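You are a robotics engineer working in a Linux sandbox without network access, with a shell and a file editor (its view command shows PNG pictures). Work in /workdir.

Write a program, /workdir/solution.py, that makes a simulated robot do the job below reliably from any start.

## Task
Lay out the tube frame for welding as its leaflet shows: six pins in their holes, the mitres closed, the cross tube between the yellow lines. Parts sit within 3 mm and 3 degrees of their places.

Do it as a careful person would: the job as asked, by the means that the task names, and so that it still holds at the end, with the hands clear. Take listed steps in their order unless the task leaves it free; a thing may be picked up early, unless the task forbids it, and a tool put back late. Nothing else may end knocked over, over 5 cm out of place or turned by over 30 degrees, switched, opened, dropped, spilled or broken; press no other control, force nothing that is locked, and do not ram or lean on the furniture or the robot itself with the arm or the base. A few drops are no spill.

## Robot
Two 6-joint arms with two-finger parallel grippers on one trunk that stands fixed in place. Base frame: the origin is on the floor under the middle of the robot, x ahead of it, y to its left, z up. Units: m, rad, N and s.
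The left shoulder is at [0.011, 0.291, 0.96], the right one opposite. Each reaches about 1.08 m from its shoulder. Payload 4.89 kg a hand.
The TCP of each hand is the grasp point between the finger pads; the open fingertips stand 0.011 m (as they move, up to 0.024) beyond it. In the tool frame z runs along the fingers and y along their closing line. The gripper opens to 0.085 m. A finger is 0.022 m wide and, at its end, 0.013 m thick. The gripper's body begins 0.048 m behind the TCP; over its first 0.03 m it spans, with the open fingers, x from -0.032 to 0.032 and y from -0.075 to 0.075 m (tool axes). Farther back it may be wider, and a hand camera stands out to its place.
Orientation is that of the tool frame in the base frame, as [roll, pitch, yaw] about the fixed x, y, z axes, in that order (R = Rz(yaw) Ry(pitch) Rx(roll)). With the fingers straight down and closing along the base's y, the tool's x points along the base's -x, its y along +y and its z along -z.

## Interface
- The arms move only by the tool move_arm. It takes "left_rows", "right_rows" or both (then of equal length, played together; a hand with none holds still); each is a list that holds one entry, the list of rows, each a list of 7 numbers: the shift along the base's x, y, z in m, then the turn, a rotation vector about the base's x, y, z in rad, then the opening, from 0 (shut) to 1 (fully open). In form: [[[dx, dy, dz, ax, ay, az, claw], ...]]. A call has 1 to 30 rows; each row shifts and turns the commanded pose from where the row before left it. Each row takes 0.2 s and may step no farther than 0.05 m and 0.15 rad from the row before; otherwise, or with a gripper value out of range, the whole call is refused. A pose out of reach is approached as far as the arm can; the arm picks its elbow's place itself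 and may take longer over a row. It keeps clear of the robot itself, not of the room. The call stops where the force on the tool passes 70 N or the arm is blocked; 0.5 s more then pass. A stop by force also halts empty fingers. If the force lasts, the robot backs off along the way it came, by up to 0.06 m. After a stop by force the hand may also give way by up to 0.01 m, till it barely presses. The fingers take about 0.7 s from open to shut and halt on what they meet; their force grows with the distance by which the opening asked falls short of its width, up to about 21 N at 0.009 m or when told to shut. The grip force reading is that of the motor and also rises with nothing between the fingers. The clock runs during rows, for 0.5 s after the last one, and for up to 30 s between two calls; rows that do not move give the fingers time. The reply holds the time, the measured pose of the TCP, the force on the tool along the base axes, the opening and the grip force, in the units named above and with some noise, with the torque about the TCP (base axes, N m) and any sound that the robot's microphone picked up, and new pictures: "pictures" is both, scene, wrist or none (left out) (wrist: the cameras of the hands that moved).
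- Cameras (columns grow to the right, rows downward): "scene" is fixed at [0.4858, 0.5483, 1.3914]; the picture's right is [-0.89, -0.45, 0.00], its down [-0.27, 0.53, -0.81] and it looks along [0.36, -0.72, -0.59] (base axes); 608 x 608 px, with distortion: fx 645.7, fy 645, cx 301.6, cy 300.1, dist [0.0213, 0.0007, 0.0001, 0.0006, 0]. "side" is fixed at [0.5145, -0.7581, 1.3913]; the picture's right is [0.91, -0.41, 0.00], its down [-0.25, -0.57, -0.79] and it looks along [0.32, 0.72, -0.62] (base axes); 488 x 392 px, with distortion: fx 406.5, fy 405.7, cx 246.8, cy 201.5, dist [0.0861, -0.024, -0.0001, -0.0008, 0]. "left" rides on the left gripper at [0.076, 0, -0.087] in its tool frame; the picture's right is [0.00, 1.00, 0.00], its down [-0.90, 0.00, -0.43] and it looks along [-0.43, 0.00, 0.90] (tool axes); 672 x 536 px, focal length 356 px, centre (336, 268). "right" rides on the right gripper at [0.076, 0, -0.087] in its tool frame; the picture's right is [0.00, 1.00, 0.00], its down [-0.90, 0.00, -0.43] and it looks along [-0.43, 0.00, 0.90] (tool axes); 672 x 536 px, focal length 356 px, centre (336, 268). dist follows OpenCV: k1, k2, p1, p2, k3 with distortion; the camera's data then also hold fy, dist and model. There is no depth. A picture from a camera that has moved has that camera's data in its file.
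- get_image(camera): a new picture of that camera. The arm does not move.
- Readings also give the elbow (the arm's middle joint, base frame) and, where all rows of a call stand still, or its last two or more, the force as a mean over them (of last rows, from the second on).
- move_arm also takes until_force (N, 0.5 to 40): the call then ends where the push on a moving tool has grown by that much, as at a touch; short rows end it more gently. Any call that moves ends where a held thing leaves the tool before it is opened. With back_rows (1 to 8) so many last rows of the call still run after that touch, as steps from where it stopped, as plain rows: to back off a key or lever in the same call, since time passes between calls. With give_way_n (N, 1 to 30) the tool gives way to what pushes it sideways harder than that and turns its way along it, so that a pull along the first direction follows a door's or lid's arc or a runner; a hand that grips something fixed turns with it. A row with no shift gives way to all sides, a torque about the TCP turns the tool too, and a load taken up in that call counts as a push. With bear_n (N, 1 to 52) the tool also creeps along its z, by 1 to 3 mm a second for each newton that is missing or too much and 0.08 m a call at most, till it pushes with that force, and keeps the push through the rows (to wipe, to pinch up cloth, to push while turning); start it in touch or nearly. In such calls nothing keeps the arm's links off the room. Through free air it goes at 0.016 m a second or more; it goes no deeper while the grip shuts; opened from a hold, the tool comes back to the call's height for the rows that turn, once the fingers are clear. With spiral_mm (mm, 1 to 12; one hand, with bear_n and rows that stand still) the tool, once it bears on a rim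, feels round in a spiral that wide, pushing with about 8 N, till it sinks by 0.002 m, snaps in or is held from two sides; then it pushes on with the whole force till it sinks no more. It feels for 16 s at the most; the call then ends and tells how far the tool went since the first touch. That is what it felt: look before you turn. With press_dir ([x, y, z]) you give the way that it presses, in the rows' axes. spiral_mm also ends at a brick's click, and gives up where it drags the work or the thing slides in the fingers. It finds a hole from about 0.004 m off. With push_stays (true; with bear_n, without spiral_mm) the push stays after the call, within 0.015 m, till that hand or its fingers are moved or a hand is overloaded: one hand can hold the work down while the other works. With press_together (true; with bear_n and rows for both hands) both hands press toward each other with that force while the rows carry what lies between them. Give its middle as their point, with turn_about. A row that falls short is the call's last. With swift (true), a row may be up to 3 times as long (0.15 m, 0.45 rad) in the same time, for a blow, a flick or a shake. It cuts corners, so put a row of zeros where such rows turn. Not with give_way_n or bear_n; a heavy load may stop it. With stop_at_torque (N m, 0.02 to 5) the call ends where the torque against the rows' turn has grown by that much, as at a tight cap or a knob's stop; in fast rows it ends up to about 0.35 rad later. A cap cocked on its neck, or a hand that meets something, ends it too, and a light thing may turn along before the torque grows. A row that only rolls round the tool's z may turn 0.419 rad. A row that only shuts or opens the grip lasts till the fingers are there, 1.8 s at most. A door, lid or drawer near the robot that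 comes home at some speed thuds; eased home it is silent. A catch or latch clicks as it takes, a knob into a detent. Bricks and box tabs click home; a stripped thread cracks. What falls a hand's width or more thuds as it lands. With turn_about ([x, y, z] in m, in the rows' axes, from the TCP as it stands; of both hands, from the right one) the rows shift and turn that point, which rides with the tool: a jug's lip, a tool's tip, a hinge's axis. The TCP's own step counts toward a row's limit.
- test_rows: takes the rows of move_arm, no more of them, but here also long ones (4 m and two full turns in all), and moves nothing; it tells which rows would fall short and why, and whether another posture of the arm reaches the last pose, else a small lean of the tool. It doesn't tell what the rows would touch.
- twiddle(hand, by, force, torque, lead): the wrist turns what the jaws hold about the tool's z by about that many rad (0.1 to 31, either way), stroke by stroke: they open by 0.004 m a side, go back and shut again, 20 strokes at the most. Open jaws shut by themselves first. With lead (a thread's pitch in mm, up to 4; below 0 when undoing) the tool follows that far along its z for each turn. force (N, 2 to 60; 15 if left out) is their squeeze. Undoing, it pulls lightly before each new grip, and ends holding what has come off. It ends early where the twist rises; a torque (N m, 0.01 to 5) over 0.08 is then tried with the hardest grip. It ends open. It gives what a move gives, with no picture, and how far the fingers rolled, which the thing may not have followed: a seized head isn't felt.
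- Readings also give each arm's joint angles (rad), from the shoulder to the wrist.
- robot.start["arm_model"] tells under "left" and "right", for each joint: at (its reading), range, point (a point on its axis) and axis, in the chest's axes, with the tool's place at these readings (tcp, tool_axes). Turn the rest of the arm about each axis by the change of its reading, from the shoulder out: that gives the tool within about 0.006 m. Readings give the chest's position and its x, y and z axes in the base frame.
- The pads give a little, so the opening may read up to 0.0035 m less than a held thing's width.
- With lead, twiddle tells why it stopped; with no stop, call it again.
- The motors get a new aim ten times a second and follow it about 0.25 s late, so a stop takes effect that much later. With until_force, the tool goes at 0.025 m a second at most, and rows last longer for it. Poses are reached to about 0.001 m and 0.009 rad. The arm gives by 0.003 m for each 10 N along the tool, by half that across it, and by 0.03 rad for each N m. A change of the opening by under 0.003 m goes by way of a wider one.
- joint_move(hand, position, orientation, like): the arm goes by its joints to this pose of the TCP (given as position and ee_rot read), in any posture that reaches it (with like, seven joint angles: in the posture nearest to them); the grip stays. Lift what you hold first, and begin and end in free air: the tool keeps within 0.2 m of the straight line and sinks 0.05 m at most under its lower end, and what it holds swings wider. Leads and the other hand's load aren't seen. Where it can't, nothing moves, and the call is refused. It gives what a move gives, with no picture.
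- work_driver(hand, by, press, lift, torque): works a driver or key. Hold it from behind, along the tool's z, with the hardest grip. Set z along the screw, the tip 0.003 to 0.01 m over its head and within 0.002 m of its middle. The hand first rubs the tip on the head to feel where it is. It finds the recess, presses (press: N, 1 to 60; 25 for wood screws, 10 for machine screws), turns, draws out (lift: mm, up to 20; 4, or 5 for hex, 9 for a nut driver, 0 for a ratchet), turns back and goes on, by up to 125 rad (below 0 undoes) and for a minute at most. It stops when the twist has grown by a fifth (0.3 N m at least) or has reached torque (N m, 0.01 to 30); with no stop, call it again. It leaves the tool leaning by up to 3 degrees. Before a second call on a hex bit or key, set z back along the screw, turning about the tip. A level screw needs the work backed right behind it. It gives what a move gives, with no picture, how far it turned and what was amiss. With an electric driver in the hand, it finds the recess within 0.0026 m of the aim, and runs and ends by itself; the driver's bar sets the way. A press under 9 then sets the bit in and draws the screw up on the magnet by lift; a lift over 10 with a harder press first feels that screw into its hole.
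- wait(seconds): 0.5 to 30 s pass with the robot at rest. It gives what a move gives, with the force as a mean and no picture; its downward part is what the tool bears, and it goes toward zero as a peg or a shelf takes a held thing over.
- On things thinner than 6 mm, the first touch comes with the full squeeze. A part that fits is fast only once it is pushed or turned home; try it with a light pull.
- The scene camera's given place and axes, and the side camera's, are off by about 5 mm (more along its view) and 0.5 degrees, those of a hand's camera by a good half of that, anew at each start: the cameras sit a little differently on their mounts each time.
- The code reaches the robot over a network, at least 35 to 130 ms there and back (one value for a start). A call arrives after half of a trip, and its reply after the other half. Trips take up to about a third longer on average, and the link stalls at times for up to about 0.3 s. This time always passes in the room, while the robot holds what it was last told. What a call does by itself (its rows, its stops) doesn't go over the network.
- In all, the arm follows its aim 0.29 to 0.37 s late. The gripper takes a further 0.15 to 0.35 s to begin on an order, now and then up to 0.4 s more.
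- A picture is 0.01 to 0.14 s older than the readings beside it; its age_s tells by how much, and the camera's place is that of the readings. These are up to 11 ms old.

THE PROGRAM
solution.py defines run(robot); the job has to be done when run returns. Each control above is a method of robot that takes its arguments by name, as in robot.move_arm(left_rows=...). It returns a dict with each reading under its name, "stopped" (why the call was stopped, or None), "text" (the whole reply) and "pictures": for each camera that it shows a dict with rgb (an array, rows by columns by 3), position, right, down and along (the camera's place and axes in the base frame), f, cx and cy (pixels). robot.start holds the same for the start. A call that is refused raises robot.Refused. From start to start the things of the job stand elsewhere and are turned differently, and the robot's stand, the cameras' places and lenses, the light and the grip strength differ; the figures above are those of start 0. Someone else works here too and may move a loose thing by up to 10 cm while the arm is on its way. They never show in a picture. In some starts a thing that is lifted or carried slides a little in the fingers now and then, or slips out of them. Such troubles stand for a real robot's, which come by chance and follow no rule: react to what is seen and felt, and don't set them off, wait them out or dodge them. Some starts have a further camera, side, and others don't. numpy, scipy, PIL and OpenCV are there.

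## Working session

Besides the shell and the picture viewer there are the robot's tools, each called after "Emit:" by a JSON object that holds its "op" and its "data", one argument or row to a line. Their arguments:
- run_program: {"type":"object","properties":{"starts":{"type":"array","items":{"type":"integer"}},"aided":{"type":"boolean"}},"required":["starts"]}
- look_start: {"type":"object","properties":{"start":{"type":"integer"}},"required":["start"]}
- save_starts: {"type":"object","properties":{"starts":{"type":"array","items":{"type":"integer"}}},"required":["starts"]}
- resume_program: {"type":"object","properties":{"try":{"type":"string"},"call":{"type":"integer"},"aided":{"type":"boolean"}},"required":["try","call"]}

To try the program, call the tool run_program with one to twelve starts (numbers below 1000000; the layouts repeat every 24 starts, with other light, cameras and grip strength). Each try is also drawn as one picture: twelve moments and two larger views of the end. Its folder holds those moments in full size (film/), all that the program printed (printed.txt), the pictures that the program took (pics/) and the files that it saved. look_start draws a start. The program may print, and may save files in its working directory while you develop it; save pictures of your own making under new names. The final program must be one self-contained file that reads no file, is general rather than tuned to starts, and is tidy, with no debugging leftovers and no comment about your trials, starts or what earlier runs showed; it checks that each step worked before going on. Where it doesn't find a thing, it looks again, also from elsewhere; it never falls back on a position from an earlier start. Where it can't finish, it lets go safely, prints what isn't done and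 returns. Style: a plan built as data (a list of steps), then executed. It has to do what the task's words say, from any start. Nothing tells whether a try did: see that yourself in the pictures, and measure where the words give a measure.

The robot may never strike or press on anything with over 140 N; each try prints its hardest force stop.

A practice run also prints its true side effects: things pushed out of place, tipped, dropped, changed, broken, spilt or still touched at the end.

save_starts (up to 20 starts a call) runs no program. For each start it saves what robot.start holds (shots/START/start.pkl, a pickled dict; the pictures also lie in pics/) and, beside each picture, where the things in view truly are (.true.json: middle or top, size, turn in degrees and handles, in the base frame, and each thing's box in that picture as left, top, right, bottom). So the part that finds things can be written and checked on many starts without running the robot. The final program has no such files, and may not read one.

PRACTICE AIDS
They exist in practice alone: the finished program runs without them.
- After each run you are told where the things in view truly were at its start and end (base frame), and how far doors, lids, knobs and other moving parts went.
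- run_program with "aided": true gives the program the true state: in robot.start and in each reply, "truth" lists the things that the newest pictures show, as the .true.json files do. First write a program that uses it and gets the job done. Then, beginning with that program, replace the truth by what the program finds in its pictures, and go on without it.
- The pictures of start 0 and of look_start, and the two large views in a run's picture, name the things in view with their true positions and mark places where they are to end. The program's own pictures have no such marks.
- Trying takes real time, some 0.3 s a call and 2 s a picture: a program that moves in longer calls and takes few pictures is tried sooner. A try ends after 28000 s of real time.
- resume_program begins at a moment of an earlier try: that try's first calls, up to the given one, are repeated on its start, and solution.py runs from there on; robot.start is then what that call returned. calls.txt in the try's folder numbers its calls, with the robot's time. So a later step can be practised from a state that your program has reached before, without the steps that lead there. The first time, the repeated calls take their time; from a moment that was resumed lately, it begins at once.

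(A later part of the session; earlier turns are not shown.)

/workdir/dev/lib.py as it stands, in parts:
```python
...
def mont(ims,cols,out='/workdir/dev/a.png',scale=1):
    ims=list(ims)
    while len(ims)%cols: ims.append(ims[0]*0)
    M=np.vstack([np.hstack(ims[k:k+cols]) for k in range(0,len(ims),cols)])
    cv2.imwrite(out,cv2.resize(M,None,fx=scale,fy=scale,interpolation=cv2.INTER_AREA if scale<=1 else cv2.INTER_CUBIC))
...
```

```bash
cd /workdir; cat src/2_vision.py
```

```text
# ---------------------------------------------------------------- vision

class View:
    """A picture with its camera. `fix` corrects the camera's place, axes, focal length and centre."""

    def __init__(self, picture, fix=np.zeros(9), tool=None, opening=0.0):
        self.picture, self.tool, self.opening = picture, tool, opening
        self.rgb = picture["rgb"].astype(np.float32)
        axes = np.column_stack([picture["right"], picture["down"], picture["along"]])
        self.given = pose(picture["position"], Rotation.from_matrix(axes).as_matrix())
        self.correct(fix)
        self.open = np.ones(self.rgb.shape[:2], np.float32)
        if tool is not None:
            for box in gripper_boxes(opening):
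                corners = self.pixels(apply(tool, box_points(box)))
                cv2.fillConvexPoly(self.open, cv2.convexHull(corners.round().astype(np.int32)), 0)
        self.open = cv2.erode(self.open, np.ones((5, 5)), borderValue=0)
        self.tone = np.sqrt(self.rgb + 8)
        soft = cv2.GaussianBlur(self.tone, (0, 0), 1.0)
        self.slopes = [cv2.Sobel(soft, -1, dx, 1 - dx, scale=1 / 8) for dx in (1, 0)]

    def correct(self, fix):
        self.frame = self.given @ pose(fix[:3], fix[3:6])
        self.eye = self.frame[:3, 3]
        self.focal = self.picture["f"] * (1 + fix[6])
        self.centre = np.array([self.picture["cx"], self.picture["cy"]]) + fix[7:9]
        return self

    def pixels(self, points):
        local = (points - self.eye) @ self.frame[:3, :3]
        flat = local[..., :2] / np.maximum(local[..., 2:], 1e-3)
        if "dist" in self.picture:
            k1, k2 = self.picture["dist"][:2]
            r2 = np.minimum((flat ** 2).sum(-1, keepdims=True), 1.5)
            flat = flat * (1 + k1 * r2 + k2 * r2 ** 2)
        return flat * self.focal + self.centre

    def points(self, pixels, level):
        """Where the rays of these pixels meet the given height."""
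        flat = (np.asarray(pixels, float) - self.centre) / self.focal
        rays = np.concatenate([flat, np.ones_like(flat[..., :1])], -1) @ self.frame[:3, :3].T
        return self.eye + rays * (level - self.eye[2]) / np.minimum(rays[..., 2:], -0.05)

    @staticmethod
    def read(image, pixels, mode=cv2.INTER_LINEAR):
        grid = pixels.reshape(-1, pixels.shape[-2], 2).astype(np.float32)
        return cv2.remap(image, grid, None, mode).reshape(pixels.shape[:-1] + image.shape[2:])

    def colours(self, points):
        return self.read(self.rgb, self.pixels(points), cv2.INTER_CUBIC)

    def sees(self, points):
        return self.read(self.open, self.pixels(points)) > 0.99

    def across(self, points, tangents):
        """The pixels of edge points, and the edges' unit normals in the picture."""
        pixels = self.pixels(points)
        along = self.pixels(points + 1e-4 * tangents) - pixels
        along /= np.linalg.norm(along, axis=-1, keepdims=True) + 1e-12
        return pixels, along[..., ::-1] * [1, -1]

    def edge_strength(self, points, tangents):
        """From 0 to 1: how clearly an edge runs through each point along its tangent."""
        pixels, normals = self.across(points, tangents)
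        gx, gy = (self.read(slope, pixels) for slope in self.slopes)
        step = np.linalg.norm(gx * normals[..., :1] + gy * normals[..., 1:], axis=-1)
        askew = np.linalg.norm(gx * normals[..., 1:] - gy * normals[..., :1], axis=-1)
        step = np.maximum(step - askew, 0)
        return step / (step + 0.25)


def level_grid(low, high, level, step):
    xs, ys = np.arange(low[0], high[0], step), np.arange(low[1], high[1], step)
    return np.stack(np.broadcast_arrays(xs[:, None], ys[None, :], level), -1)


def is_brass(rgb):
    red, green, blue = np.moveaxis(rgb, -1, 0)
    return (red - blue > 0.42 * red + 6) & (red > 0.92 * green)


def is_green(rgb):
    return rgb[..., 1] > 1.09 * rgb[..., 0] + 3


def peak(values):
    """The place of each row's highest value, finer than a whole step, and that value."""
    rows = np.arange(len(values))
    index = values[:, 1:-1].argmax(1) + 1
    before, top, after = (values[rows, index + k] for k in (-1, 0, 1))
    shift = 0.5 * (before - after) / np.minimum(before - 2 * top + after, -1e-9)
    return index + np.clip(shift, -1, 1), np.where(top >= np.maximum(before, after), top, 0)


def fit_circle(view, frame, radius, reach, sign):
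    """The circle near `frame`'s origin, in its plane, at which the red rises (sign 1) or falls outward.

    Gives its middle, its radius and the share of its rim that was found, or None."""
    spokes, step = ring(36), 1e-4
    radii = radius + np.arange(-reach, reach, step)
    points = apply(frame, spokes[:, None] * radii[:, None])
    slope = sign * ndimage.gaussian_filter1d(view.colours(points)[..., 0], 3, axis=1, order=1)
    index, height = peak(slope)
    rim = spokes * (radii[0] + index * step)[:, None]
    rim = rim[(height > 0.25) & view.sees(apply(frame, rim)), :2]
    if len(rim) < 14:
        return None
    fit = least_squares(lambda x: np.linalg.norm(rim - x[:2], axis=1) - x[2], [0, 0, radius],
                        loss="cauchy", f_scale=2e-4, x_scale=1e-3)
    return apply(frame, [fit.x[0], fit.x[1], 0]), fit.x[2], (np.abs(fit.fun) < 4e-4).sum() / len(spokes)


def find_plate(view):
    """The plate's pose (origin in the middle of its top) from its grid of holes, or None."""
    step, holes = 0.002, np.array(list(HOLES.values()))
    best, best_score = None, 0.42
    for level in np.arange(0.72, 0.85, 0.01):
        grid = level_grid((0.4, -0.7), (1.2, 0.7), level, step)
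        red = np.log(view.colours(grid)[..., 0].clip(0) + 12)
        around = cv2.morphologyEx(red, cv2.MORPH_CLOSE, np.ones((13, 13)))
        dark = cv2.GaussianBlur(np.minimum(around - red, 1.0), (0, 0), 1.5)
        dark -= cv2.GaussianBlur(dark, (0, 0), 8)
        padded = np.pad(dark, 90)
        for yaw in np.arange(-45, 45, 2) * DEG:
            cells = (apply(pose(turn=UP * yaw), holes)[:, :2] / step).round().astype(int) + 90
            score = sum(padded[i:i + dark.shape[0], j:j + dark.shape[1]] for i, j in cells) / len(cells)
            if score.max() > best_score:
                best_score = score.max()
                best = pose(grid[np.unravel_index(score.argmax(), score.shape)], UP * yaw)
    return best


def hole_pixels(view, plate, reach):
    """The holes whose rims show clearly: their places on the plate and in the picture."""
    places, pixels = [], []
    for hole in HOLES.values():
        found = fit_circle(view, plate @ pose(hole), HOLE_RADIUS, reach, 1)
        if found and found[2] > 0.8 and abs(found[1] - HOLE_RADIUS) < 7e-4:
            places.append(hole)
            pixels.append(view.pixels(found[0]))
    return np.reshape(places, (-1, 3)), np.reshape(pixels, (-1, 2))


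def calibrate(views, plate, fix):
    """Fit the plate's pose and the hand camera's correction to the holes in several views.

    Gives both, the number of holes used and the typical miss in pixels."""
    spread = np.array([0.004] * 3 + [0.006] * 3 + [0.006, 1.5, 1.5])
    for reach in (0.006, 0.003, 0.0015):
        seen = [hole_pixels(view.correct(fix), plate, reach) for view in views]

        def misses(x):
            frame = pose(x[:3], UP * x[3])
            rows = [(view.correct(x[4:]).pixels(apply(frame, places)) - pixels).ravel()
                    for view, (places, pixels) in zip(views, seen)]
            return np.concatenate(rows + [0.4 * x[4:] / spread])

        fit = least_squares(misses, np.r_[plate[:3, 3], heading(plate[:, 0]), fix],
                            loss="soft_l1", f_scale=0.3, x_scale="jac")
        plate, fix = pose(fit.x[:3], UP * fit.x[3]), fit.x[4:]
    return plate, fix, sum(len(places) for places, _ in seen), np.median(np.abs(fit.fun))


def fit_pin(view, frame):
    """The pin whose top is near `frame`, or None."""
    for reach in (0.006, 0.003):
        found = fit_circle(view, frame, PIN_RADIUS - 0.001, reach, -1)
        if found is None:
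            return None
        frame = pose(found[0], frame[:3, :3])
    rim = apply(frame, ring(24)[:, None] * np.array([0.010, 0.0115, 0.0125])[:, None])
    brass = is_brass(view.colours(rim)).any(1).mean()
    if found[2] < 0.5 or brass < 0.4 or not 0.0108 < found[1] < 0.0137:
        return None
    pin = Part("pin", frame, found[2])
    pin.radius = found[1]
    return pin


def find_pins(view, level):
    """The upright pins with their tops at this height."""
    scale = view.focal / (view.eye[2] - level)
    brass = is_brass(cv2.GaussianBlur(view.rgb, (0, 0), 1)).astype(np.uint8)
    brass = ndimage.binary_fill_holes(cv2.morphologyEx(brass, cv2.MORPH_CLOSE, np.ones((7, 7))))
    bright = cv2.GaussianBlur(view.rgb[..., 0] * brass * view.open, (0, 0), 0.007 * scale)
    tops = (bright == ndimage.maximum_filter(bright, int(0.025 * scale))) & (bright > 50)
    pins = []
    for row, column in np.argwhere(tops):
        pin = fit_pin(view, pose(view.points([column, row], level)))
        if pin and all(np.linalg.norm(pin.place - other.place) > 0.02 for other in pins):
            pins.append(pin)
    return pins


def tube_outline(kind, spacing):
    """Points round a tube's top face, with their tangents and the number of their edge (0, 2: sides; 1, 3: ends)."""
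    outer, half = TUBE_LENGTH[kind] / 2, TUBE_SIDE / 2
    inner = outer if kind == "cross" else outer - TUBE_SIDE
    corners = np.array([(-outer, -half, half), (outer, -half, half), (inner, half, half), (-inner, half, half)])
    points, tangents, edges = [], [], []
    for edge, (start, end) in enumerate(zip(corners, np.roll(corners, -1, 0))):
        length = np.linalg.norm(end - start)
        steps = np.linspace(0.003, length - 0.003, max(int(length / spacing), 8))
        points.append(start + np.outer(steps / length, end - start))
        tangents.append(np.tile((end - start) / length, (len(steps), 1)))
        edges.append(np.full(len(steps), edge))
    return np.vstack(points), np.vstack(tangents), np.concatenate(edges)


def tube_edges(view, kind, frame, shifts):
    """For each shift of the tube: how clearly each of its four edges shows (nan if hidden), and how far its top is steel."""
    points, tangents, edges = tube_outline(kind, 0.010)
    top = apply(frame, points) + shifts[:, None]
    tangents = tangents @ frame[:3, :3].T
    strength = view.edge_strength(top, tangents)
    facing = (np.cross(tangents, frame[:3, 2]) * (view.eye - top)).sum(-1) > 0
    foot = view.edge_strength(top - TUBE_SIDE * frame[:3, 2], tangents)
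    strength = np.where(facing, 0.65 * np.maximum(strength, foot) + 0.35 * np.minimum(strength, foot), strength)
    seen = view.sees(top)
    scores = []
    for edge in range(4):
        mine = seen & (edges == edge)
        count = mine.sum(1)
        scores.append(np.where(count >= 4, (strength * mine).sum(1) / np.maximum(count, 1), np.nan))
    middle = apply(frame, points[edges == 2] * [1, 0, 1]) + shifts[:, None]
    colour, seen = view.colours(middle), view.sees(middle)
    steel = ~is_green(colour) & ~is_brass(colour) & (colour.max(-1) > 45)
    steel = steel * (1 - view.edge_strength(middle, frame[:3, 0]) ** 2)
    return np.column_stack(scores), (steel * seen).sum(1) / np.maximum(seen.sum(1), 1)


def tube_score(view, kind, frame, shifts=np.zeros((1, 3)), ends=2):
    """From 0 to 1: how well a tube at each shift matches, of which so many ends must be in sight."""
    edges, steel = tube_edges(view, kind, frame, shifts)
    enough = np.isfinite(edges[:, [0, 2]]).all(1) & (np.isfinite(edges[:, [1, 3]]).sum(1) >= ends)
    edges[~enough] = 0
    return steel * (np.nanmean(edges, 1) + np.nanmin(edges, 1)) / 2


def fit_tube(views, tube, free=(0, 1, 5), reaches=(4, 2.5, 1.5)):
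    """Fit the top face's edges. `free` lists which of the shifts (0-2) and turns (3-5) in the tube's axes may change."""
    points, tangents, edges = tube_outline(tube.kind, 0.004)
    frame, free = tube.frame, list(free)

    def moved(x):
        change = np.zeros(6)
        change[free] = x
        return frame @ pose(change[:3], change[3:])

    for reach in reaches:
        steps, found = np.arange(-reach - 1, reach + 1.01, 0.25), []
        for view in views:
            pixels, normals = view.across(apply(frame, points), tangents @ frame[:3, :3].T)
            profile = view.read(view.rgb, pixels[:, None] + steps[:, None] * normals[:, None], cv2.INTER_CUBIC)
            slope = np.linalg.norm(ndimage.gaussian_filter1d(profile, 2.5, axis=1, order=1), axis=-1)
            index, height = peak(slope * np.exp(-0.5 * (steps / (1.5 * reach)) ** 2))
            good = (height > 0.6) & view.sees(apply(frame, points))
            edge = pixels + (steps[0] + 0.25 * index)[:, None] * normals
            found.append((view, good, edge[good], normals[good]))

        def misses(x):
            there = apply(moved(x), points)
            rows = [((view.pixels(there[good]) - edge) * normals).sum(1) * np.where(edges[good] % 2, 1.5, 1)
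                    for view, good, edge, normals in found]
            return np.concatenate(rows + [x * 20])

        fit = least_squares(misses, np.zeros(len(free)), loss="cauchy", f_scale=reach / 3, x_scale=1e-3)
        frame = moved(fit.x)
    return Part(tube.kind, frame, np.mean([tube_score(view, tube.kind, frame, ends=1)[0] for view in views]))


def overlap(one, other):
    """Whether two tubes would take up the same room."""
    steps = np.linspace(-0.4, 0.4, 17)[:, None] * [TUBE_LENGTH[one.kind], 0, 0]
    local = np.abs(apply(inverse(other.frame) @ one.frame, steps))
    return (local < [TUBE_LENGTH[other.kind] / 2, 0.016, 0.05]).all(1).mean() > 0.35


def find_tubes(view, levels):
    """The tubes in full sight that lie flat with their tops at one of these heights."""
    detector = cv2.createLineSegmentDetector()
    lines = [detector.detect(image.clip(0, 255).astype(np.uint8))[0]
             for image in (view.rgb[..., 0], 128 + 3 * (view.rgb[..., 0] - view.rgb[..., 1]))]
    lines = np.vstack([found.reshape(-1, 2, 2) for found in lines if found is not None] or [np.zeros((0, 2, 2))])
    slides, guesses = np.arange(-0.10, 0.10, 0.0015)[:, None], []
    for level in levels:
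        for start, end in view.points(lines, level):
            length = np.linalg.norm(end - start)
            if not 0.04 < length < 0.24:
                continue
            along = (end - start) / length
            for side in np.cross(UP, along) * np.array([[1], [-1]]):
                middle = (start + end) / 2 + side * TUBE_SIDE / 2
                colour = view.colours(middle + np.outer([-0.01, 0, 0.01], along))
                if is_green(colour).any() or colour.max(-1).min() < 45:
                    continue
                for kind, flip in (("long", 0), ("long", 1), ("short", 0), ("short", 1), ("cross", 0)):
                    frame = pose(middle - UP * TUBE_SIDE / 2, UP * (heading(along) + flip * np.pi))
                    score = tube_score(view, kind, frame, slides * along)
                    if score.max() > 0.35:
                        guesses.append(Part(kind, shifted(frame, slides[score.argmax()] * along), score.max()))
    fitted = [fit_tube([view], guess) for guess in sorted(guesses, key=lambda tube: -tube.score)[:30]]
    tubes = []
    for tube in sorted(fitted, key=lambda tube: -tube.score):
        if tube.score > 0.5 and not any(overlap(tube, other) for other in tubes):
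            tubes.append(tube)
    return tubes
```

```bash
cd /workdir; cat dev/lib.py dev/expbase.py dev/kin.py dev/t2.py dev/t3.py; cat solution.py | head -80
```

```text
import glob,pickle,time,sys
for f in sorted(glob.glob('/workdir/src/*.py')): exec(compile(open(f).read(),f,'exec'))
np.set_printoptions(suppress=True,linewidth=170,precision=4)
def rview(r,fix):
    return View(r['pictures']['right'],fix,pose(r['right_position'],Rotation.from_euler('xyz',r['right_ee_rot']).as_matrix()),r['right_opening'])
def draw(view,parts,im=None):
    im=view.rgb[:,:,::-1].astype('u1').copy() if im is None else im
    for t in parts:
        pts=ring(40)*0.013 if t.kind=='pin' else tube_outline(t.kind,0.004)[0]
        for u in view.pixels(apply(t.frame,pts)): cv2.circle(im,(int(round(u[0])),int(round(u[1]))),0,(0,0,255),-1)
        u=view.pixels(t.place); cv2.putText(im,f'{t.kind} {t.score:.2f}',(int(u[0]),int(u[1])),0,0.4,(255,0,255))
    return im
def mont(ims,cols,out='/workdir/dev/a.png',scale=1):
    ims=list(ims)
    while len(ims)%cols: ims.append(ims[0]*0)
    M=np.vstack([np.hstack(ims[k:k+cols]) for k in range(0,len(ims),cols)])
    cv2.imwrite(out,cv2.resize(M,None,fx=scale,fy=scale,interpolation=cv2.INTER_AREA if scale<=1 else cv2.INTER_CUBIC))
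KIND={'long mitred tube':'long','short mitred tube':'short','cross tube':'cross','locating pin':'pin'}
import numpy as np, pickle
from scipy.spatial.transform import Rotation as Rot
D=np.radians
def attitude(yaw, lean):
    u=np.array([np.cos(yaw),np.sin(yaw),0]); k=np.array([0,0,1.0])
    z=-k*np.cos(lean)+u*np.sin(lean); x=u*np.cos(lean)+k*np.sin(lean)
    return np.column_stack([x,np.cross(z,x),z])
class H:
    def __init__(s,robot):
        s.robot=robot; s.r=robot.start; s.log=[('start',robot.start)]; s.yaw=np.pi; s.lean=0; s.claw=1.0
        s.p=np.array(s.r['right_position'])
    def call(s,tag,rows,**k):
        s.r=s.robot.move_arm(right_rows=[[list(map(float,r)) for r in rows]],**k); s.log.append((tag,s.r)); r=s.r
        extra=[l for l in r['text'].split('\n') if not l.startswith(('left_','right_','chest','t:','right joints'))]
        print(tag,r['t'],'cmd',s.p.round(4),'err',((r['right_position']-s.p)*1000).round(1),'rot',np.degrees(Rot.from_matrix(Rot.from_euler('xyz',r['right_ee_rot']).as_matrix()@attitude(s.yaw,s.lean).T).as_rotvec()).round(2),'F',r.get('right_mean force',r['right_wrist_force']),'T',r['right_ft_torque'],'open',r['right_opening'],r['right_finger_force'],'q',r['right_joint angles'],r['stopped'],[e[:300] for e in extra if not e.startswith('truth')])
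        return r
    def go(s,tag,p,yaw=None,lean=None,claw=None,step=0.04,rest=2,**k):
        yaw=s.yaw if yaw is None else yaw; lean=s.lean if lean is None else lean
        if claw is not None: s.claw=claw
        p=np.array(p,float)
        n=int(max(1,np.ceil(np.linalg.norm(p-s.p)/step),np.ceil(np.hypot(yaw-s.yaw,lean-s.lean)/0.14)))
        Rs=[attitude(s.yaw+(yaw-s.yaw)*i/n,s.lean+(lean-s.lean)*i/n) for i in range(n+1)]
        rows=[list((p-s.p)/n)+list(Rot.from_matrix(Rs[i+1]@Rs[i].T).as_rotvec())+[s.claw] for i in range(n)]+[[0]*6+[s.claw]]*rest
        s.p=p; s.yaw=yaw; s.lean=lean
        while len(rows)>30:
            s.call(tag+'.',rows[:25]); rows=rows[25:]
        return s.call(tag,rows,**k)
    def park(s):
        d=np.array([0.42,0.45,1.10])-s.r['left_position']; n=int(np.ceil(np.linalg.norm(d)/0.045))
        s.r=s.robot.move_arm(left_rows=[[list(d/n)+[0,0,0,1]]*n])
    def save(s): pickle.dump(s.log,open('log.pkl','wb'))
import numpy as np, pickle
from scipy.spatial.transform import Rotation as Rot
class Arm:
    def __init__(s, start, hand):
        m=start['arm_model'][hand]; keep=[0,1,3,4,5,6]
        s.at=np.array(m['at'])[keep]; s.rng=np.array(m['range'])[keep]
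        c=np.array(start['chest position'])
        s.pt=np.array(m['point'])[keep]+c; s.ax=np.array(m['axis'])[keep]; s.ax/=np.linalg.norm(s.ax,axis=1)[:,None]
        s.tcp=np.array(m['tcp'])+c; s.R=np.array(m['tool_axes']).T
    def fk(s,q):
        R=np.eye(3); t=np.zeros(3); P=[];A=[]
        for p,a,d in zip(s.pt,s.ax,q-s.at):
            P.append(R@p+t); A.append(R@a)
            Q=Rot.from_rotvec(a*d).as_matrix()
            t=t+R@(p-Q@p); R=R@Q
        return R@s.tcp+t,R@s.R,np.array(P),np.array(A)
    def ik(s,p,R,q):
        q=np.array(q,float)
        for i in range(100):
            p0,R0,P,A=s.fk(q)
            e=np.r_[p-p0,Rot.from_matrix(R@R0.T).as_rotvec()]
            if np.linalg.norm(e)<1e-5: return q,True
            J=np.vstack([np.cross(A,p0-P).T,A.T])
            d=J.T@np.linalg.solve(J@J.T+1e-5*np.eye(6),e)
            q=q+d*min(1,0.3/np.abs(d).max()); q[2]=max(q[2],0.02)
        return q,False
def pose(yaw,tilt):
    """yaw: direction in which the tool leans outward; camera behind for tilt>0"""
    return (Rot.from_euler('z', yaw) * Rot.from_euler('y', -tilt) * Rot.from_euler('xyz', [np.pi, 0, np.pi])).as_matrix()
if __name__=='__main__':
    st=pickle.load(open('shots/0/start.pkl','rb')); a=Arm(st,'right')
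    for r in pickle.load(open('runs/004_start0/log.pkl','rb')):
        q=np.array(r['right_joint angles'])[[0,1,3,4,5,6]]
        print((a.fk(q)[0]-r['right_position']).round(4))
    for name,p,yaws in [('pin',(0.975,-0.079,0.785),[0,20,40]),('pin hi',(0.975,-0.079,0.85),[0,20,40]),('B5',(0.89,0.165,0.80),[20,40,60]),('B5hi',(0.89,0.165,0.84),[20,40,60]),('A4',(0.84,0.215,0.84),[20,40,60]),('shortA',(0.79,0.19,0.83),[0]),('long5',(0.866,0.09,0.83),[90])]:
        for yaw in yaws:
            out=[]
            for tilt in [0,10,15,20,25,30,35,40,45]:
                q,ok=a.ik(np.array(p),pose(np.radians(yaw),np.radians(tilt)),a.at)
                out.append(f'{tilt}:{q[2]:.2f}' if ok else f'{tilt}:--')
            print(name,yaw,' '.join(out),q.round(2))
from lib import *
cal={}
for f in sorted(glob.glob('runs/007_start*/log.pkl')):
    log=dict(pickle.load(open(f,'rb'))); t0=time.time()
    pl0=[find_plate(View(log['start']['pictures'][c])) for c in ('left','scene')]
    t1=time.time()
    p=find_plate(rview(log['c0'],np.zeros(9)))
    vs=[rview(log[t],np.zeros(9)) for t in ('c0','c1','c2','c3','s0','s1')]
    pl,fix,n,miss=calibrate(vs,p,np.zeros(9)); cal[f]=(pl,fix)
    print(f[9:16],[None if q is None else (q[:3,3]).round(3) for q in pl0+[p]],pl[:3,3],round(heading(pl[:,0]),4),n,round(miss,3),round(t1-t0,1),round(time.time()-t1,1))
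pickle.dump(cal,open('dev/cal007.pkl','wb'))
from lib import *
cal=pickle.load(open('dev/cal007.pkl','rb')); ims=[]
for f in sorted(cal):
    log=dict(pickle.load(open(f,'rb'))); pl,fix=cal[f]; bench=pl[2,3]-0.042
    truth=[t for r in log.values() for t in r.get('truth',[]) if t['name'] in KIND]
    for tag in sys.argv[1].split(','):
        v=rview(log[tag],fix); t0=time.time()
        parts=find_pins(v,bench+0.056)+find_tubes(v,[bench+0.02]); out=[]
        for p in parts:
            c=[t for t in truth if KIND[t['name']]==p.kind]
            t=min(c,key=lambda t:np.linalg.norm(np.array(t['centre'][:2])-p.place[:2]))
            e=np.linalg.norm(np.array(t['centre'][:2])-p.place[:2])*1000
            a=(np.degrees(heading(p.frame[:,0]))-t['yaw']+90)%(180 if p.kind=='cross' else 360)-90
            out.append(f"{p.kind[0]}{e:.1f}"+(f"/{a:.0f}" if p.kind!='pin' else f"/{p.radius*1000:.1f}")+f"({p.score:.2f})"[0:5].replace('(0','(')+')')
        print(f[14:16],tag,f'{time.time()-t0:.1f}s',' '.join(out)); ims.append(draw(v,parts))
mont(ims[:6],3)
import numpy as np, pickle
from scipy.spatial.transform import Rotation as Rot
D=np.radians
def attitude(yaw, lean):
    u=np.array([np.cos(yaw),np.sin(yaw),0]); k=np.array([0,0,1.0])
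    z=-k*np.cos(lean)+u*np.sin(lean); x=u*np.cos(lean)+k*np.sin(lean)
    return np.column_stack([x,np.cross(z,x),z])
class H:
    def __init__(s,robot):
        s.robot=robot; s.r=robot.start; s.log=[('start',robot.start)]; s.yaw=np.pi; s.lean=0; s.claw=1.0
        s.p=np.array(s.r['right_position'])
    def call(s,tag,rows,**k):
        s.r=s.robot.move_arm(right_rows=[[list(map(float,r)) for r in rows]],**k); s.log.append((tag,s.r)); r=s.r
        extra=[l for l in r['text'].split('\n') if not l.startswith(('left_','right_','chest','t:','right joints'))]
        print(tag,r['t'],'cmd',s.p.round(4),'err',((r['right_position']-s.p)*1000).round(1),'rot',np.degrees(Rot.from_matrix(Rot.from_euler('xyz',r['right_ee_rot']).as_matrix()@attitude(s.yaw,s.lean).T).as_rotvec()).round(2),'F',r.get('right_mean force',r['right_wrist_force']),'T',r['right_ft_torque'],'open',r['right_opening'],r['right_finger_force'],'q',r['right_joint angles'],r['stopped'],[e[:300] for e in extra if not e.startswith('truth')])
        return r
    def go(s,tag,p,yaw=None,lean=None,claw=None,step=0.04,rest=2,**k):
        yaw=s.yaw if yaw is None else yaw; lean=s.lean if lean is None else lean
        if claw is not None: s.claw=claw
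        p=np.array(p,float)
        n=int(max(1,np.ceil(np.linalg.norm(p-s.p)/step),np.ceil(np.hypot(yaw-s.yaw,lean-s.lean)/0.14)))
        Rs=[attitude(s.yaw+(yaw-s.yaw)*i/n,s.lean+(lean-s.lean)*i/n) for i in range(n+1)]
        rows=[list((p-s.p)/n)+list(Rot.from_matrix(Rs[i+1]@Rs[i].T).as_rotvec())+[s.claw] for i in range(n)]+[[0]*6+[s.claw]]*rest
        s.p=p; s.yaw=yaw; s.lean=lean
        while len(rows)>30:
            s.call(tag+'.',rows[:25]); rows=rows[25:]
        return s.call(tag,rows,**k)
    def park(s):
        d=np.array([0.42,0.45,1.10])-s.r['left_position']; n=int(np.ceil(np.linalg.norm(d)/0.045))
        s.r=s.robot.move_arm(left_rows=[[list(d/n)+[0,0,0,1]]*n])
    def save(s): pickle.dump(s.log,open('log.pkl','wb'))
def run(robot):
    h=H(robot); h.park(); W=dict(pictures='wrist')
    import builtins
    global print
    print=lambda *a,**k: None
    h.go('c0',[0.75,0.03,0.98],**W)
    h.go('c1',[0.76,0.03,0.88],D(180),D(10),**W)
    h.go('c2',[0.78,0.0,0.90],D(270),D(10),**W)
    h.go('c3',[0.74,0.04,0.89],D(360),D(30),**W)
    h.go('s0',[0.66,-0.28,1.05],D(345),D(25),**W)
    h.go('s1',[0.86,-0.26,0.96],D(345),D(25),**W)
    h.go('s2',[0.74,-0.36,0.92],D(335),D(25),claw=0.4,**W)
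    h.go('s3',[0.76,-0.2,0.92],D(180),D(22),**W)
    h.save()
```

View /workdir/start0/pics/000_scene.png

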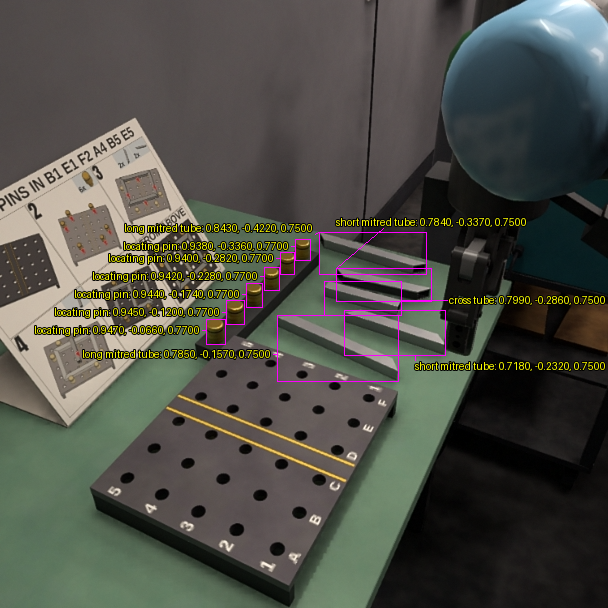

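```bash
cd /workdir; cat > dev/v1.py <<'E'
from lib import *
log=dict(pickle.load(open('runs/007_start9/log.pkl','rb')))
ims=[log[t]['pictures']['right']['rgb'][:,:,::-1] for t in ('c0','c3','s0','s1','s2','s3')]
mont(ims,3,scale=0.8)
for t in log['s0']['truth']: print(t)
print(log['s0']['text'][:1500])
E
python3 dev/v1.py
```

```text
{'name': 'locating pin', 'centre': [0.96, -0.117, 0.77], 'size': [0.026, 0.026, 0.052], 'yaw': -102.0, 'tilt': 0, 'foot_top_z': [0.744, 0.796]}
{'name': 'locating pin', 'centre': [0.949, -0.17, 0.77], 'size': [0.026, 0.026, 0.052], 'yaw': -102.0, 'tilt': 0, 'foot_top_z': [0.744, 0.796]}
{'name': 'locating pin', 'centre': [0.938, -0.223, 0.77], 'size': [0.026, 0.026, 0.052], 'yaw': -102.0, 'tilt': 0, 'foot_top_z': [0.744, 0.796]}
{'name': 'locating pin', 'centre': [0.927, -0.275, 0.77], 'size': [0.026, 0.026, 0.052], 'yaw': -102.0, 'tilt': 0, 'foot_top_z': [0.744, 0.796]}
{'name': 'locating pin', 'centre': [0.917, -0.328, 0.77], 'size': [0.026, 0.026, 0.052], 'yaw': -102.0, 'tilt': 0, 'foot_top_z': [0.744, 0.796]}
{'name': 'locating pin', 'centre': [0.906, -0.381, 0.77], 'size': [0.026, 0.026, 0.052], 'yaw': -102.0, 'tilt': 0, 'foot_top_z': [0.744, 0.796]}
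{'name': 'long mitred tube', 'centre': [0.72, -0.101, 0.75], 'size': [0.221, 0.02, 0.02], 'yaw': -178.0, 'tilt': 0, 'foot_top_z': [0.74, 0.76]}
{'name': 'short mitred tube', 'centre': [0.711, -0.194, 0.75], 'size': [0.171, 0.02, 0.02], 'yaw': 160.0, 'tilt': 0, 'foot_top_z': [0.74, 0.76]}
{'name': 'short mitred tube', 'centre': [0.774, -0.325, 0.75], 'size': [0.171, 0.02, 0.02], 'yaw': -12.0, 'tilt': 0, 'foot_top_z': [0.74, 0.76]}
{'name': 'long mitred tube', 'centre': [0.735, -0.399, 0.75], 'size': [0.221, 0.02, 0.02], 'yaw': -10.0, 'tilt': 0, 'foot_top_z': [0.74, 0.76]}
{'name': 'cross tube', 'centre': [0.768, -0.26, 0.75], 'size': [0.131, 0.02, 0.02], 'yaw': -2.0, 'tilt': 0, 'foot_top_z': [0.74, 0.76]}
{'name': 'black pin block', 'centre': [0.933, -0.249, 0.753], 'size': [0.32, 0.044, 0.026], 'yaw': -102.0, 'tilt': 0, 'foot_top_z': [0.74, 0.766]}
t: 17.6
left_position: [0.4192, 0.4493, 1.0986]
left_ee_rot: [3.142, 0.0, 3.142]
left_wrist_force: [0.3, -0.2, -1.1]
left_mean force: [-0.22, 0.21, -0.19]
left_ft_torque: [0.03, 0.0, -0.01]
left_opening: 0.0851
left_finger_force: 0.1
left_joint angles: [-0.463, -0.38, 0.0, 1.986, 1.607, 1.571, -0.463]
left_elbow: [-0.0777, 0.3389, 1.3556]
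right_position: [0.6615, -0.2798, 1.0489]
right_ee_rot: [-3.141, -0.436, -0.262]
right_wrist_force: [0.0, -0.5, -0.4]
right_mean force: [-0.58, -0.59, -0.25]
right_ft_torque: [-0.01, -0.02, 0.03]
right_opening: 0.085
right_finger_force: 0.1
right_joint angles: [0.065, 0.141, 0.0, 1.831, 2.388, 1.707, -2.845]
right_elbow: [0.1203, -0.4094, 1.3819]
right joints allow a turn about the tool's z of: [5.76, -0.175]
chest position: [-0.0001, 0.0001, 0.9601]
chest axes: [[1.0, 0.0, 0.0], [0.0, 1.0, 0.0], [0.0, 0.0, 1.0]]
```

View /workdir/dev/a.png

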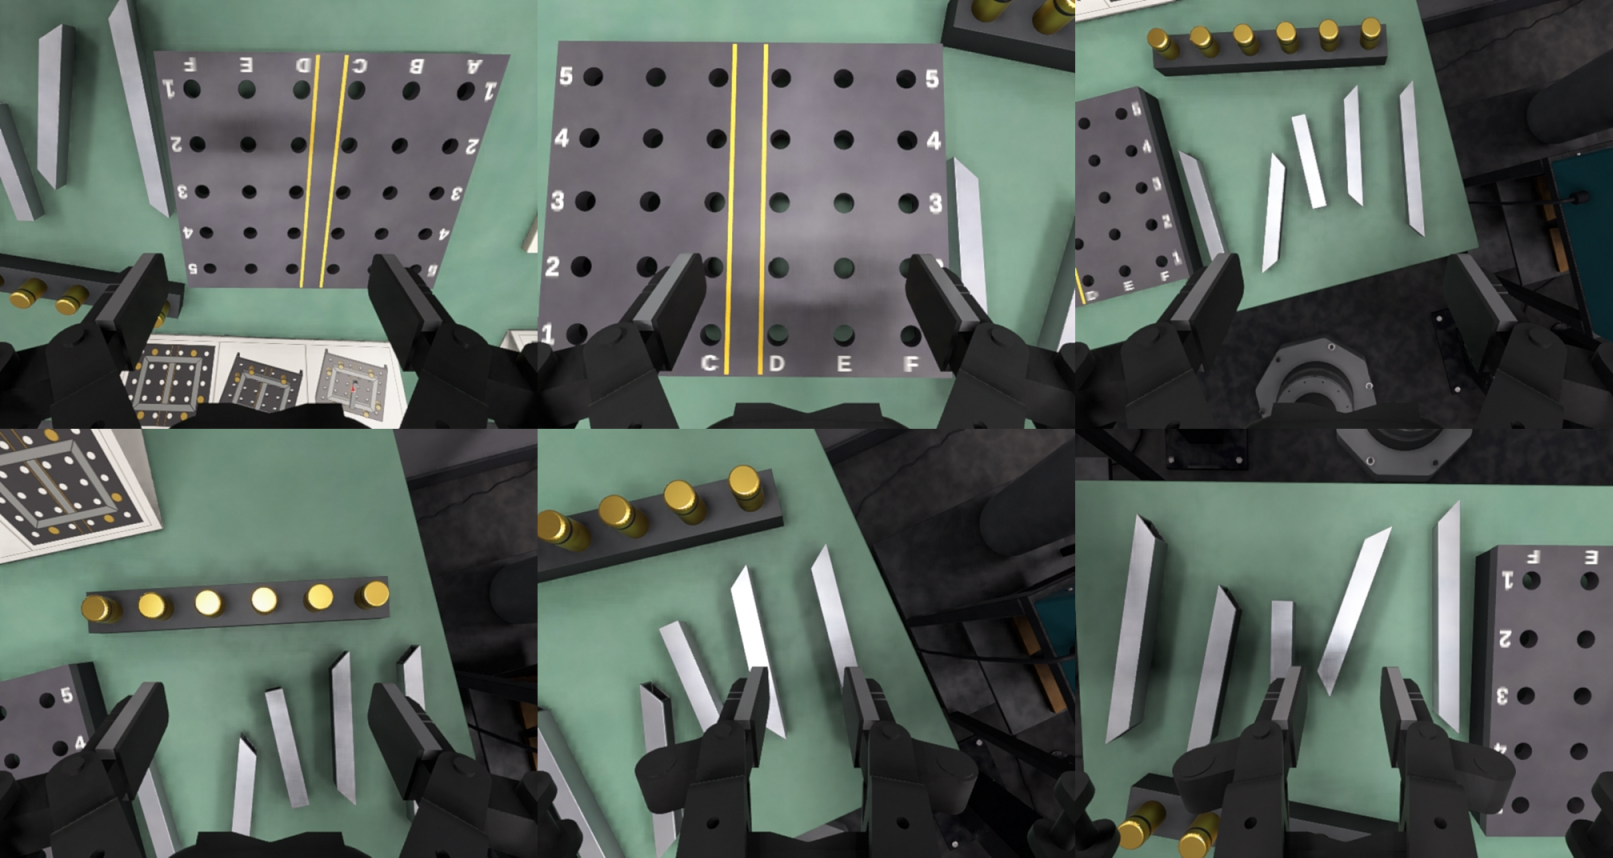

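```bash
cd /workdir; python3 - <<'E'
import pickle,numpy as np
st=pickle.load(open('shots/0/start.pkl','rb'))
print(st['arm_model']['right'])
p=st['pictures']['right']; print({k:v for k,v in p.items() if k!='rgb'})
log=pickle.load(open('runs/006_start0/log.pkl','rb'))
for t,r in log:
    if 'right_position' in r: print(t,r['t'],r['right_position'],r['right_ee_rot'],r.get('right_mean force',r['right_wrist_force']),r['right_opening'],r['stopped'])
E
ls runs/006_start0
```

```text
{'at': [0.03316, -0.12793, 0.0, 1.81916, 1.6914, 1.57027, 0.03334], 'range': [[-2.96706, 2.96706], [-1.65806, 1.95477], [0.0, 0.0], [0.03491, 2.86234], [-1.15192, 4.76475], [-2.96706, 2.96706], [-3.05433, 3.05433]], 'point': [[0.06, -0.42, 0.0], [0.0554, -0.2821, 0.0], [0.0554, -0.2821, 0.0], [0.0056, -0.4148, 0.4215], [0.3945, -0.4019, 0.3745], [0.3903, -0.275, 0.3745], [0.4903, -0.2716, 0.2745]], 'axis': [[0.0, 0.0, 1.0], [-0.0332, 0.9994, 0.0], [0.0, 0.0, 0.0], [-0.0332, 0.9994, 0.0], [0.0332, -0.9994, 0.0], [-0.9994, -0.0332, -0.0003], [0.0002, 0.0005, -1.0]], 'slides': [False, False, False, False, False, False, False], 'tcp': [0.4903, -0.2715, 0.1324], 'tool_axes': [[-1.0, 0.0001, -0.0002], [0.0001, 1.0, 0.0005], [0.0002, 0.0005, -1.0]]}
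{'position': array([ 0.4134, -0.2711,  1.1797]), 'right': array([0.0014, 1.    , 0.001 ]), 'down': array([ 0.9024, -0.0017,  0.4308]), 'along': array([ 4.308e-01,  2.000e-04, -9.024e-01]), 'f': 355.6, 'cx': 336.0, 'cy': 268.0, 'age_s': 0.041}
start 0.0 [0.4902, -0.2717, 1.0927] [3.141, 0.0, 3.141] [0.7, 0.3, -0.1] 0.0851 None
a 8.2 [0.6021, -0.0512, 0.9712] [3.14, 0.002, 3.14] [0.3, 0.39, -0.09] 0.0301 None
a 12.6 [0.6004, -0.0492, 0.9701] [3.138, 0.002, -1.569] [0.09, -0.13, -0.12] 0.0301 None
a 15.2 [0.6004, -0.0492, 0.9701] [3.138, 0.002, -1.569] [0.0, -0.13, -0.07] 0.0511 None
a 18.7 [0.7995, -0.0981, 0.9204] [3.136, -0.559, -0.171] [0.37, 0.23, 0.23] 0.0361 None
above 20.9 [0.9468, -0.0659, 0.839] [3.136, -0.557, -0.171] [0.91, 0.28, 0.18] 0.0361 None
down 22.7 [0.9474, -0.0653, 0.7966] [3.136, -0.558, -0.171] [0.34, 0.02, 0.08] 0.0361 None
shut 25.1 [0.9474, -0.0654, 0.7968] [3.136, -0.558, -0.171] [0.17, -0.3, 0.33] 0.0259 None
up 27.5 [0.9476, -0.0648, 0.8464] [3.138, -0.558, -0.173] [-0.01, 0.16, -1.49] 0.0259 None
show 29.6 [0.7981, -0.0978, 0.9202] [3.136, -0.557, -0.171] [-1.15, -0.1, -1.55] 0.0259 None
show 31.9 [0.599, -0.0479, 0.9683] [3.136, -0.557, -0.171] [-0.87, -0.18, -1.6] 0.0259 None
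over 39.9 [0.8864, 0.1605, 0.8707] [3.141, -0.56, 0.173] [0.91, 0.8, -1.11] 0.0259 None
over2 41.3 [0.8858, 0.1595, 0.8383] [3.141, -0.56, 0.173] [-0.12, -0.09, -1.67] 0.0259 None
in 42.6 [0.8856, 0.1597, 0.8358] [3.141, -0.56, 0.173] [0.15, 0.09, -1.66] 0.0259 None
in 44.0 [0.8867, 0.1602, 0.8328] [3.141, -0.56, 0.173] [0.34, 0.2, -1.41] 0.0259 None
in 45.3 [0.8862, 0.1605, 0.8299] [3.136, -0.56, 0.176] [0.31, -2.06, -0.84] 0.0259 None
in 46.7 [0.8861, 0.1605, 0.8279] [3.136, -0.56, 0.174] [0.54, -1.83, -0.88] 0.0259 None
in 48.0 [0.8862, 0.1605, 0.8254] [3.14, -0.56, 0.174] [-0.08, -1.13, -1.16] 0.0259 None
in 49.4 [0.8862, 0.1604, 0.8228] [-3.142, -0.56, 0.173] [-0.06, -0.25, -1.47] 0.0259 None
in 50.7 [0.8866, 0.1596, 0.8202] [-3.142, -0.56, 0.173] [-0.55, 0.32, -1.28] 0.0259 None
in 52.0 [0.8864, 0.1602, 0.8178] [3.14, -0.56, 0.174] [-1.31, -1.32, -0.95] 0.0259 None
in 53.4 [0.8868, 0.1605, 0.8156] [-3.142, -0.56, 0.173] [-0.44, -0.39, -1.34] 0.0259 None
in 54.7 [0.8867, 0.1603, 0.813] [-3.142, -0.56, 0.173] [-0.61, -0.18, -1.6] 0.0259 None
in 56.1 [0.8866, 0.1603, 0.8129] [3.14, -0.56, 0.174] [-0.12, -0.18, 2.6] 0.0259 None
in 57.4 [0.8866, 0.1603, 0.8128] [3.14, -0.562, 0.175] [0.01, -2.2, 5.57] 0.0259 None
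open 60.6 [0.8866, 0.1603, 0.8129] [3.14, -0.56, 0.175] [0.26, 0.1, -0.04] 0.0379 None
up 62.2 [0.887, 0.1594, 0.8578] [3.14, -0.56, 0.175] [-0.12, -0.01, 0.29] 0.0379 None
a 65.1 [0.7857, -0.1548, 0.902] [3.14, -0.386, -0.138] [-0.68, -0.47, 0.11] 0.0327 None
a 66.9 [0.7861, -0.1556, 0.8221] [3.14, -0.384, -0.138] [0.2, -0.02, -0.32] 0.0327 None
down 68.7 [0.785, -0.1568, 0.7712] [3.14, -0.386, -0.138] [-0.1, 0.16, 0.02] 0.0327 None
shut 71.0 [0.785, -0.1569, 0.7714] [3.14, -0.386, -0.14] [0.0, -0.21, 0.08] 0.0201 None
up 73.2 [0.786, -0.1562, 0.8616] [3.14, -0.384, -0.138] [-0.03, 0.36, -1.99] 0.0201 None
over 76.5 [0.7109, 0.0864, 0.8604] [3.142, -0.386, -1.569] [-0.64, 0.05, -1.93] 0.0201 None
over 78.1 [0.7101, 0.0856, 0.8188] [3.142, -0.386, -1.569] [0.6, 0.29, -2.48] 0.0201 None
touch 79.4 [0.7099, 0.0851, 0.8136] [3.142, -0.387, -1.569] [-1.1, -0.4, -1.4] 0.0201 stopped in row 1 (right hand): the force on the tool changed by as much as was asked; the commanded pose now lies on the row's line, as far along as the tool got
still 80.8 [0.71, 0.0851, 0.8139] [3.142, -0.386, -1.569] [-0.08, 0.15, -2.28] 0.0201 None
open 83.1 [0.7101, 0.0851, 0.8139] [3.142, -0.386, -1.569] [-0.03, 0.11, -0.4] 0.0328 None
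up 84.7 [0.7111, 0.0862, 0.8629] [3.142, -0.386, -1.569] [-0.16, 0.02, 0.32] 0.0328 None
view 88.3 [0.7614, 0.0604, 0.9355] [3.142, -0.44, 0.0] [-0.26, 0.32, 0.23] 0.085 None
calls.txt
film
film.png
log.pkl
pics
printed.txt
solution.py
```

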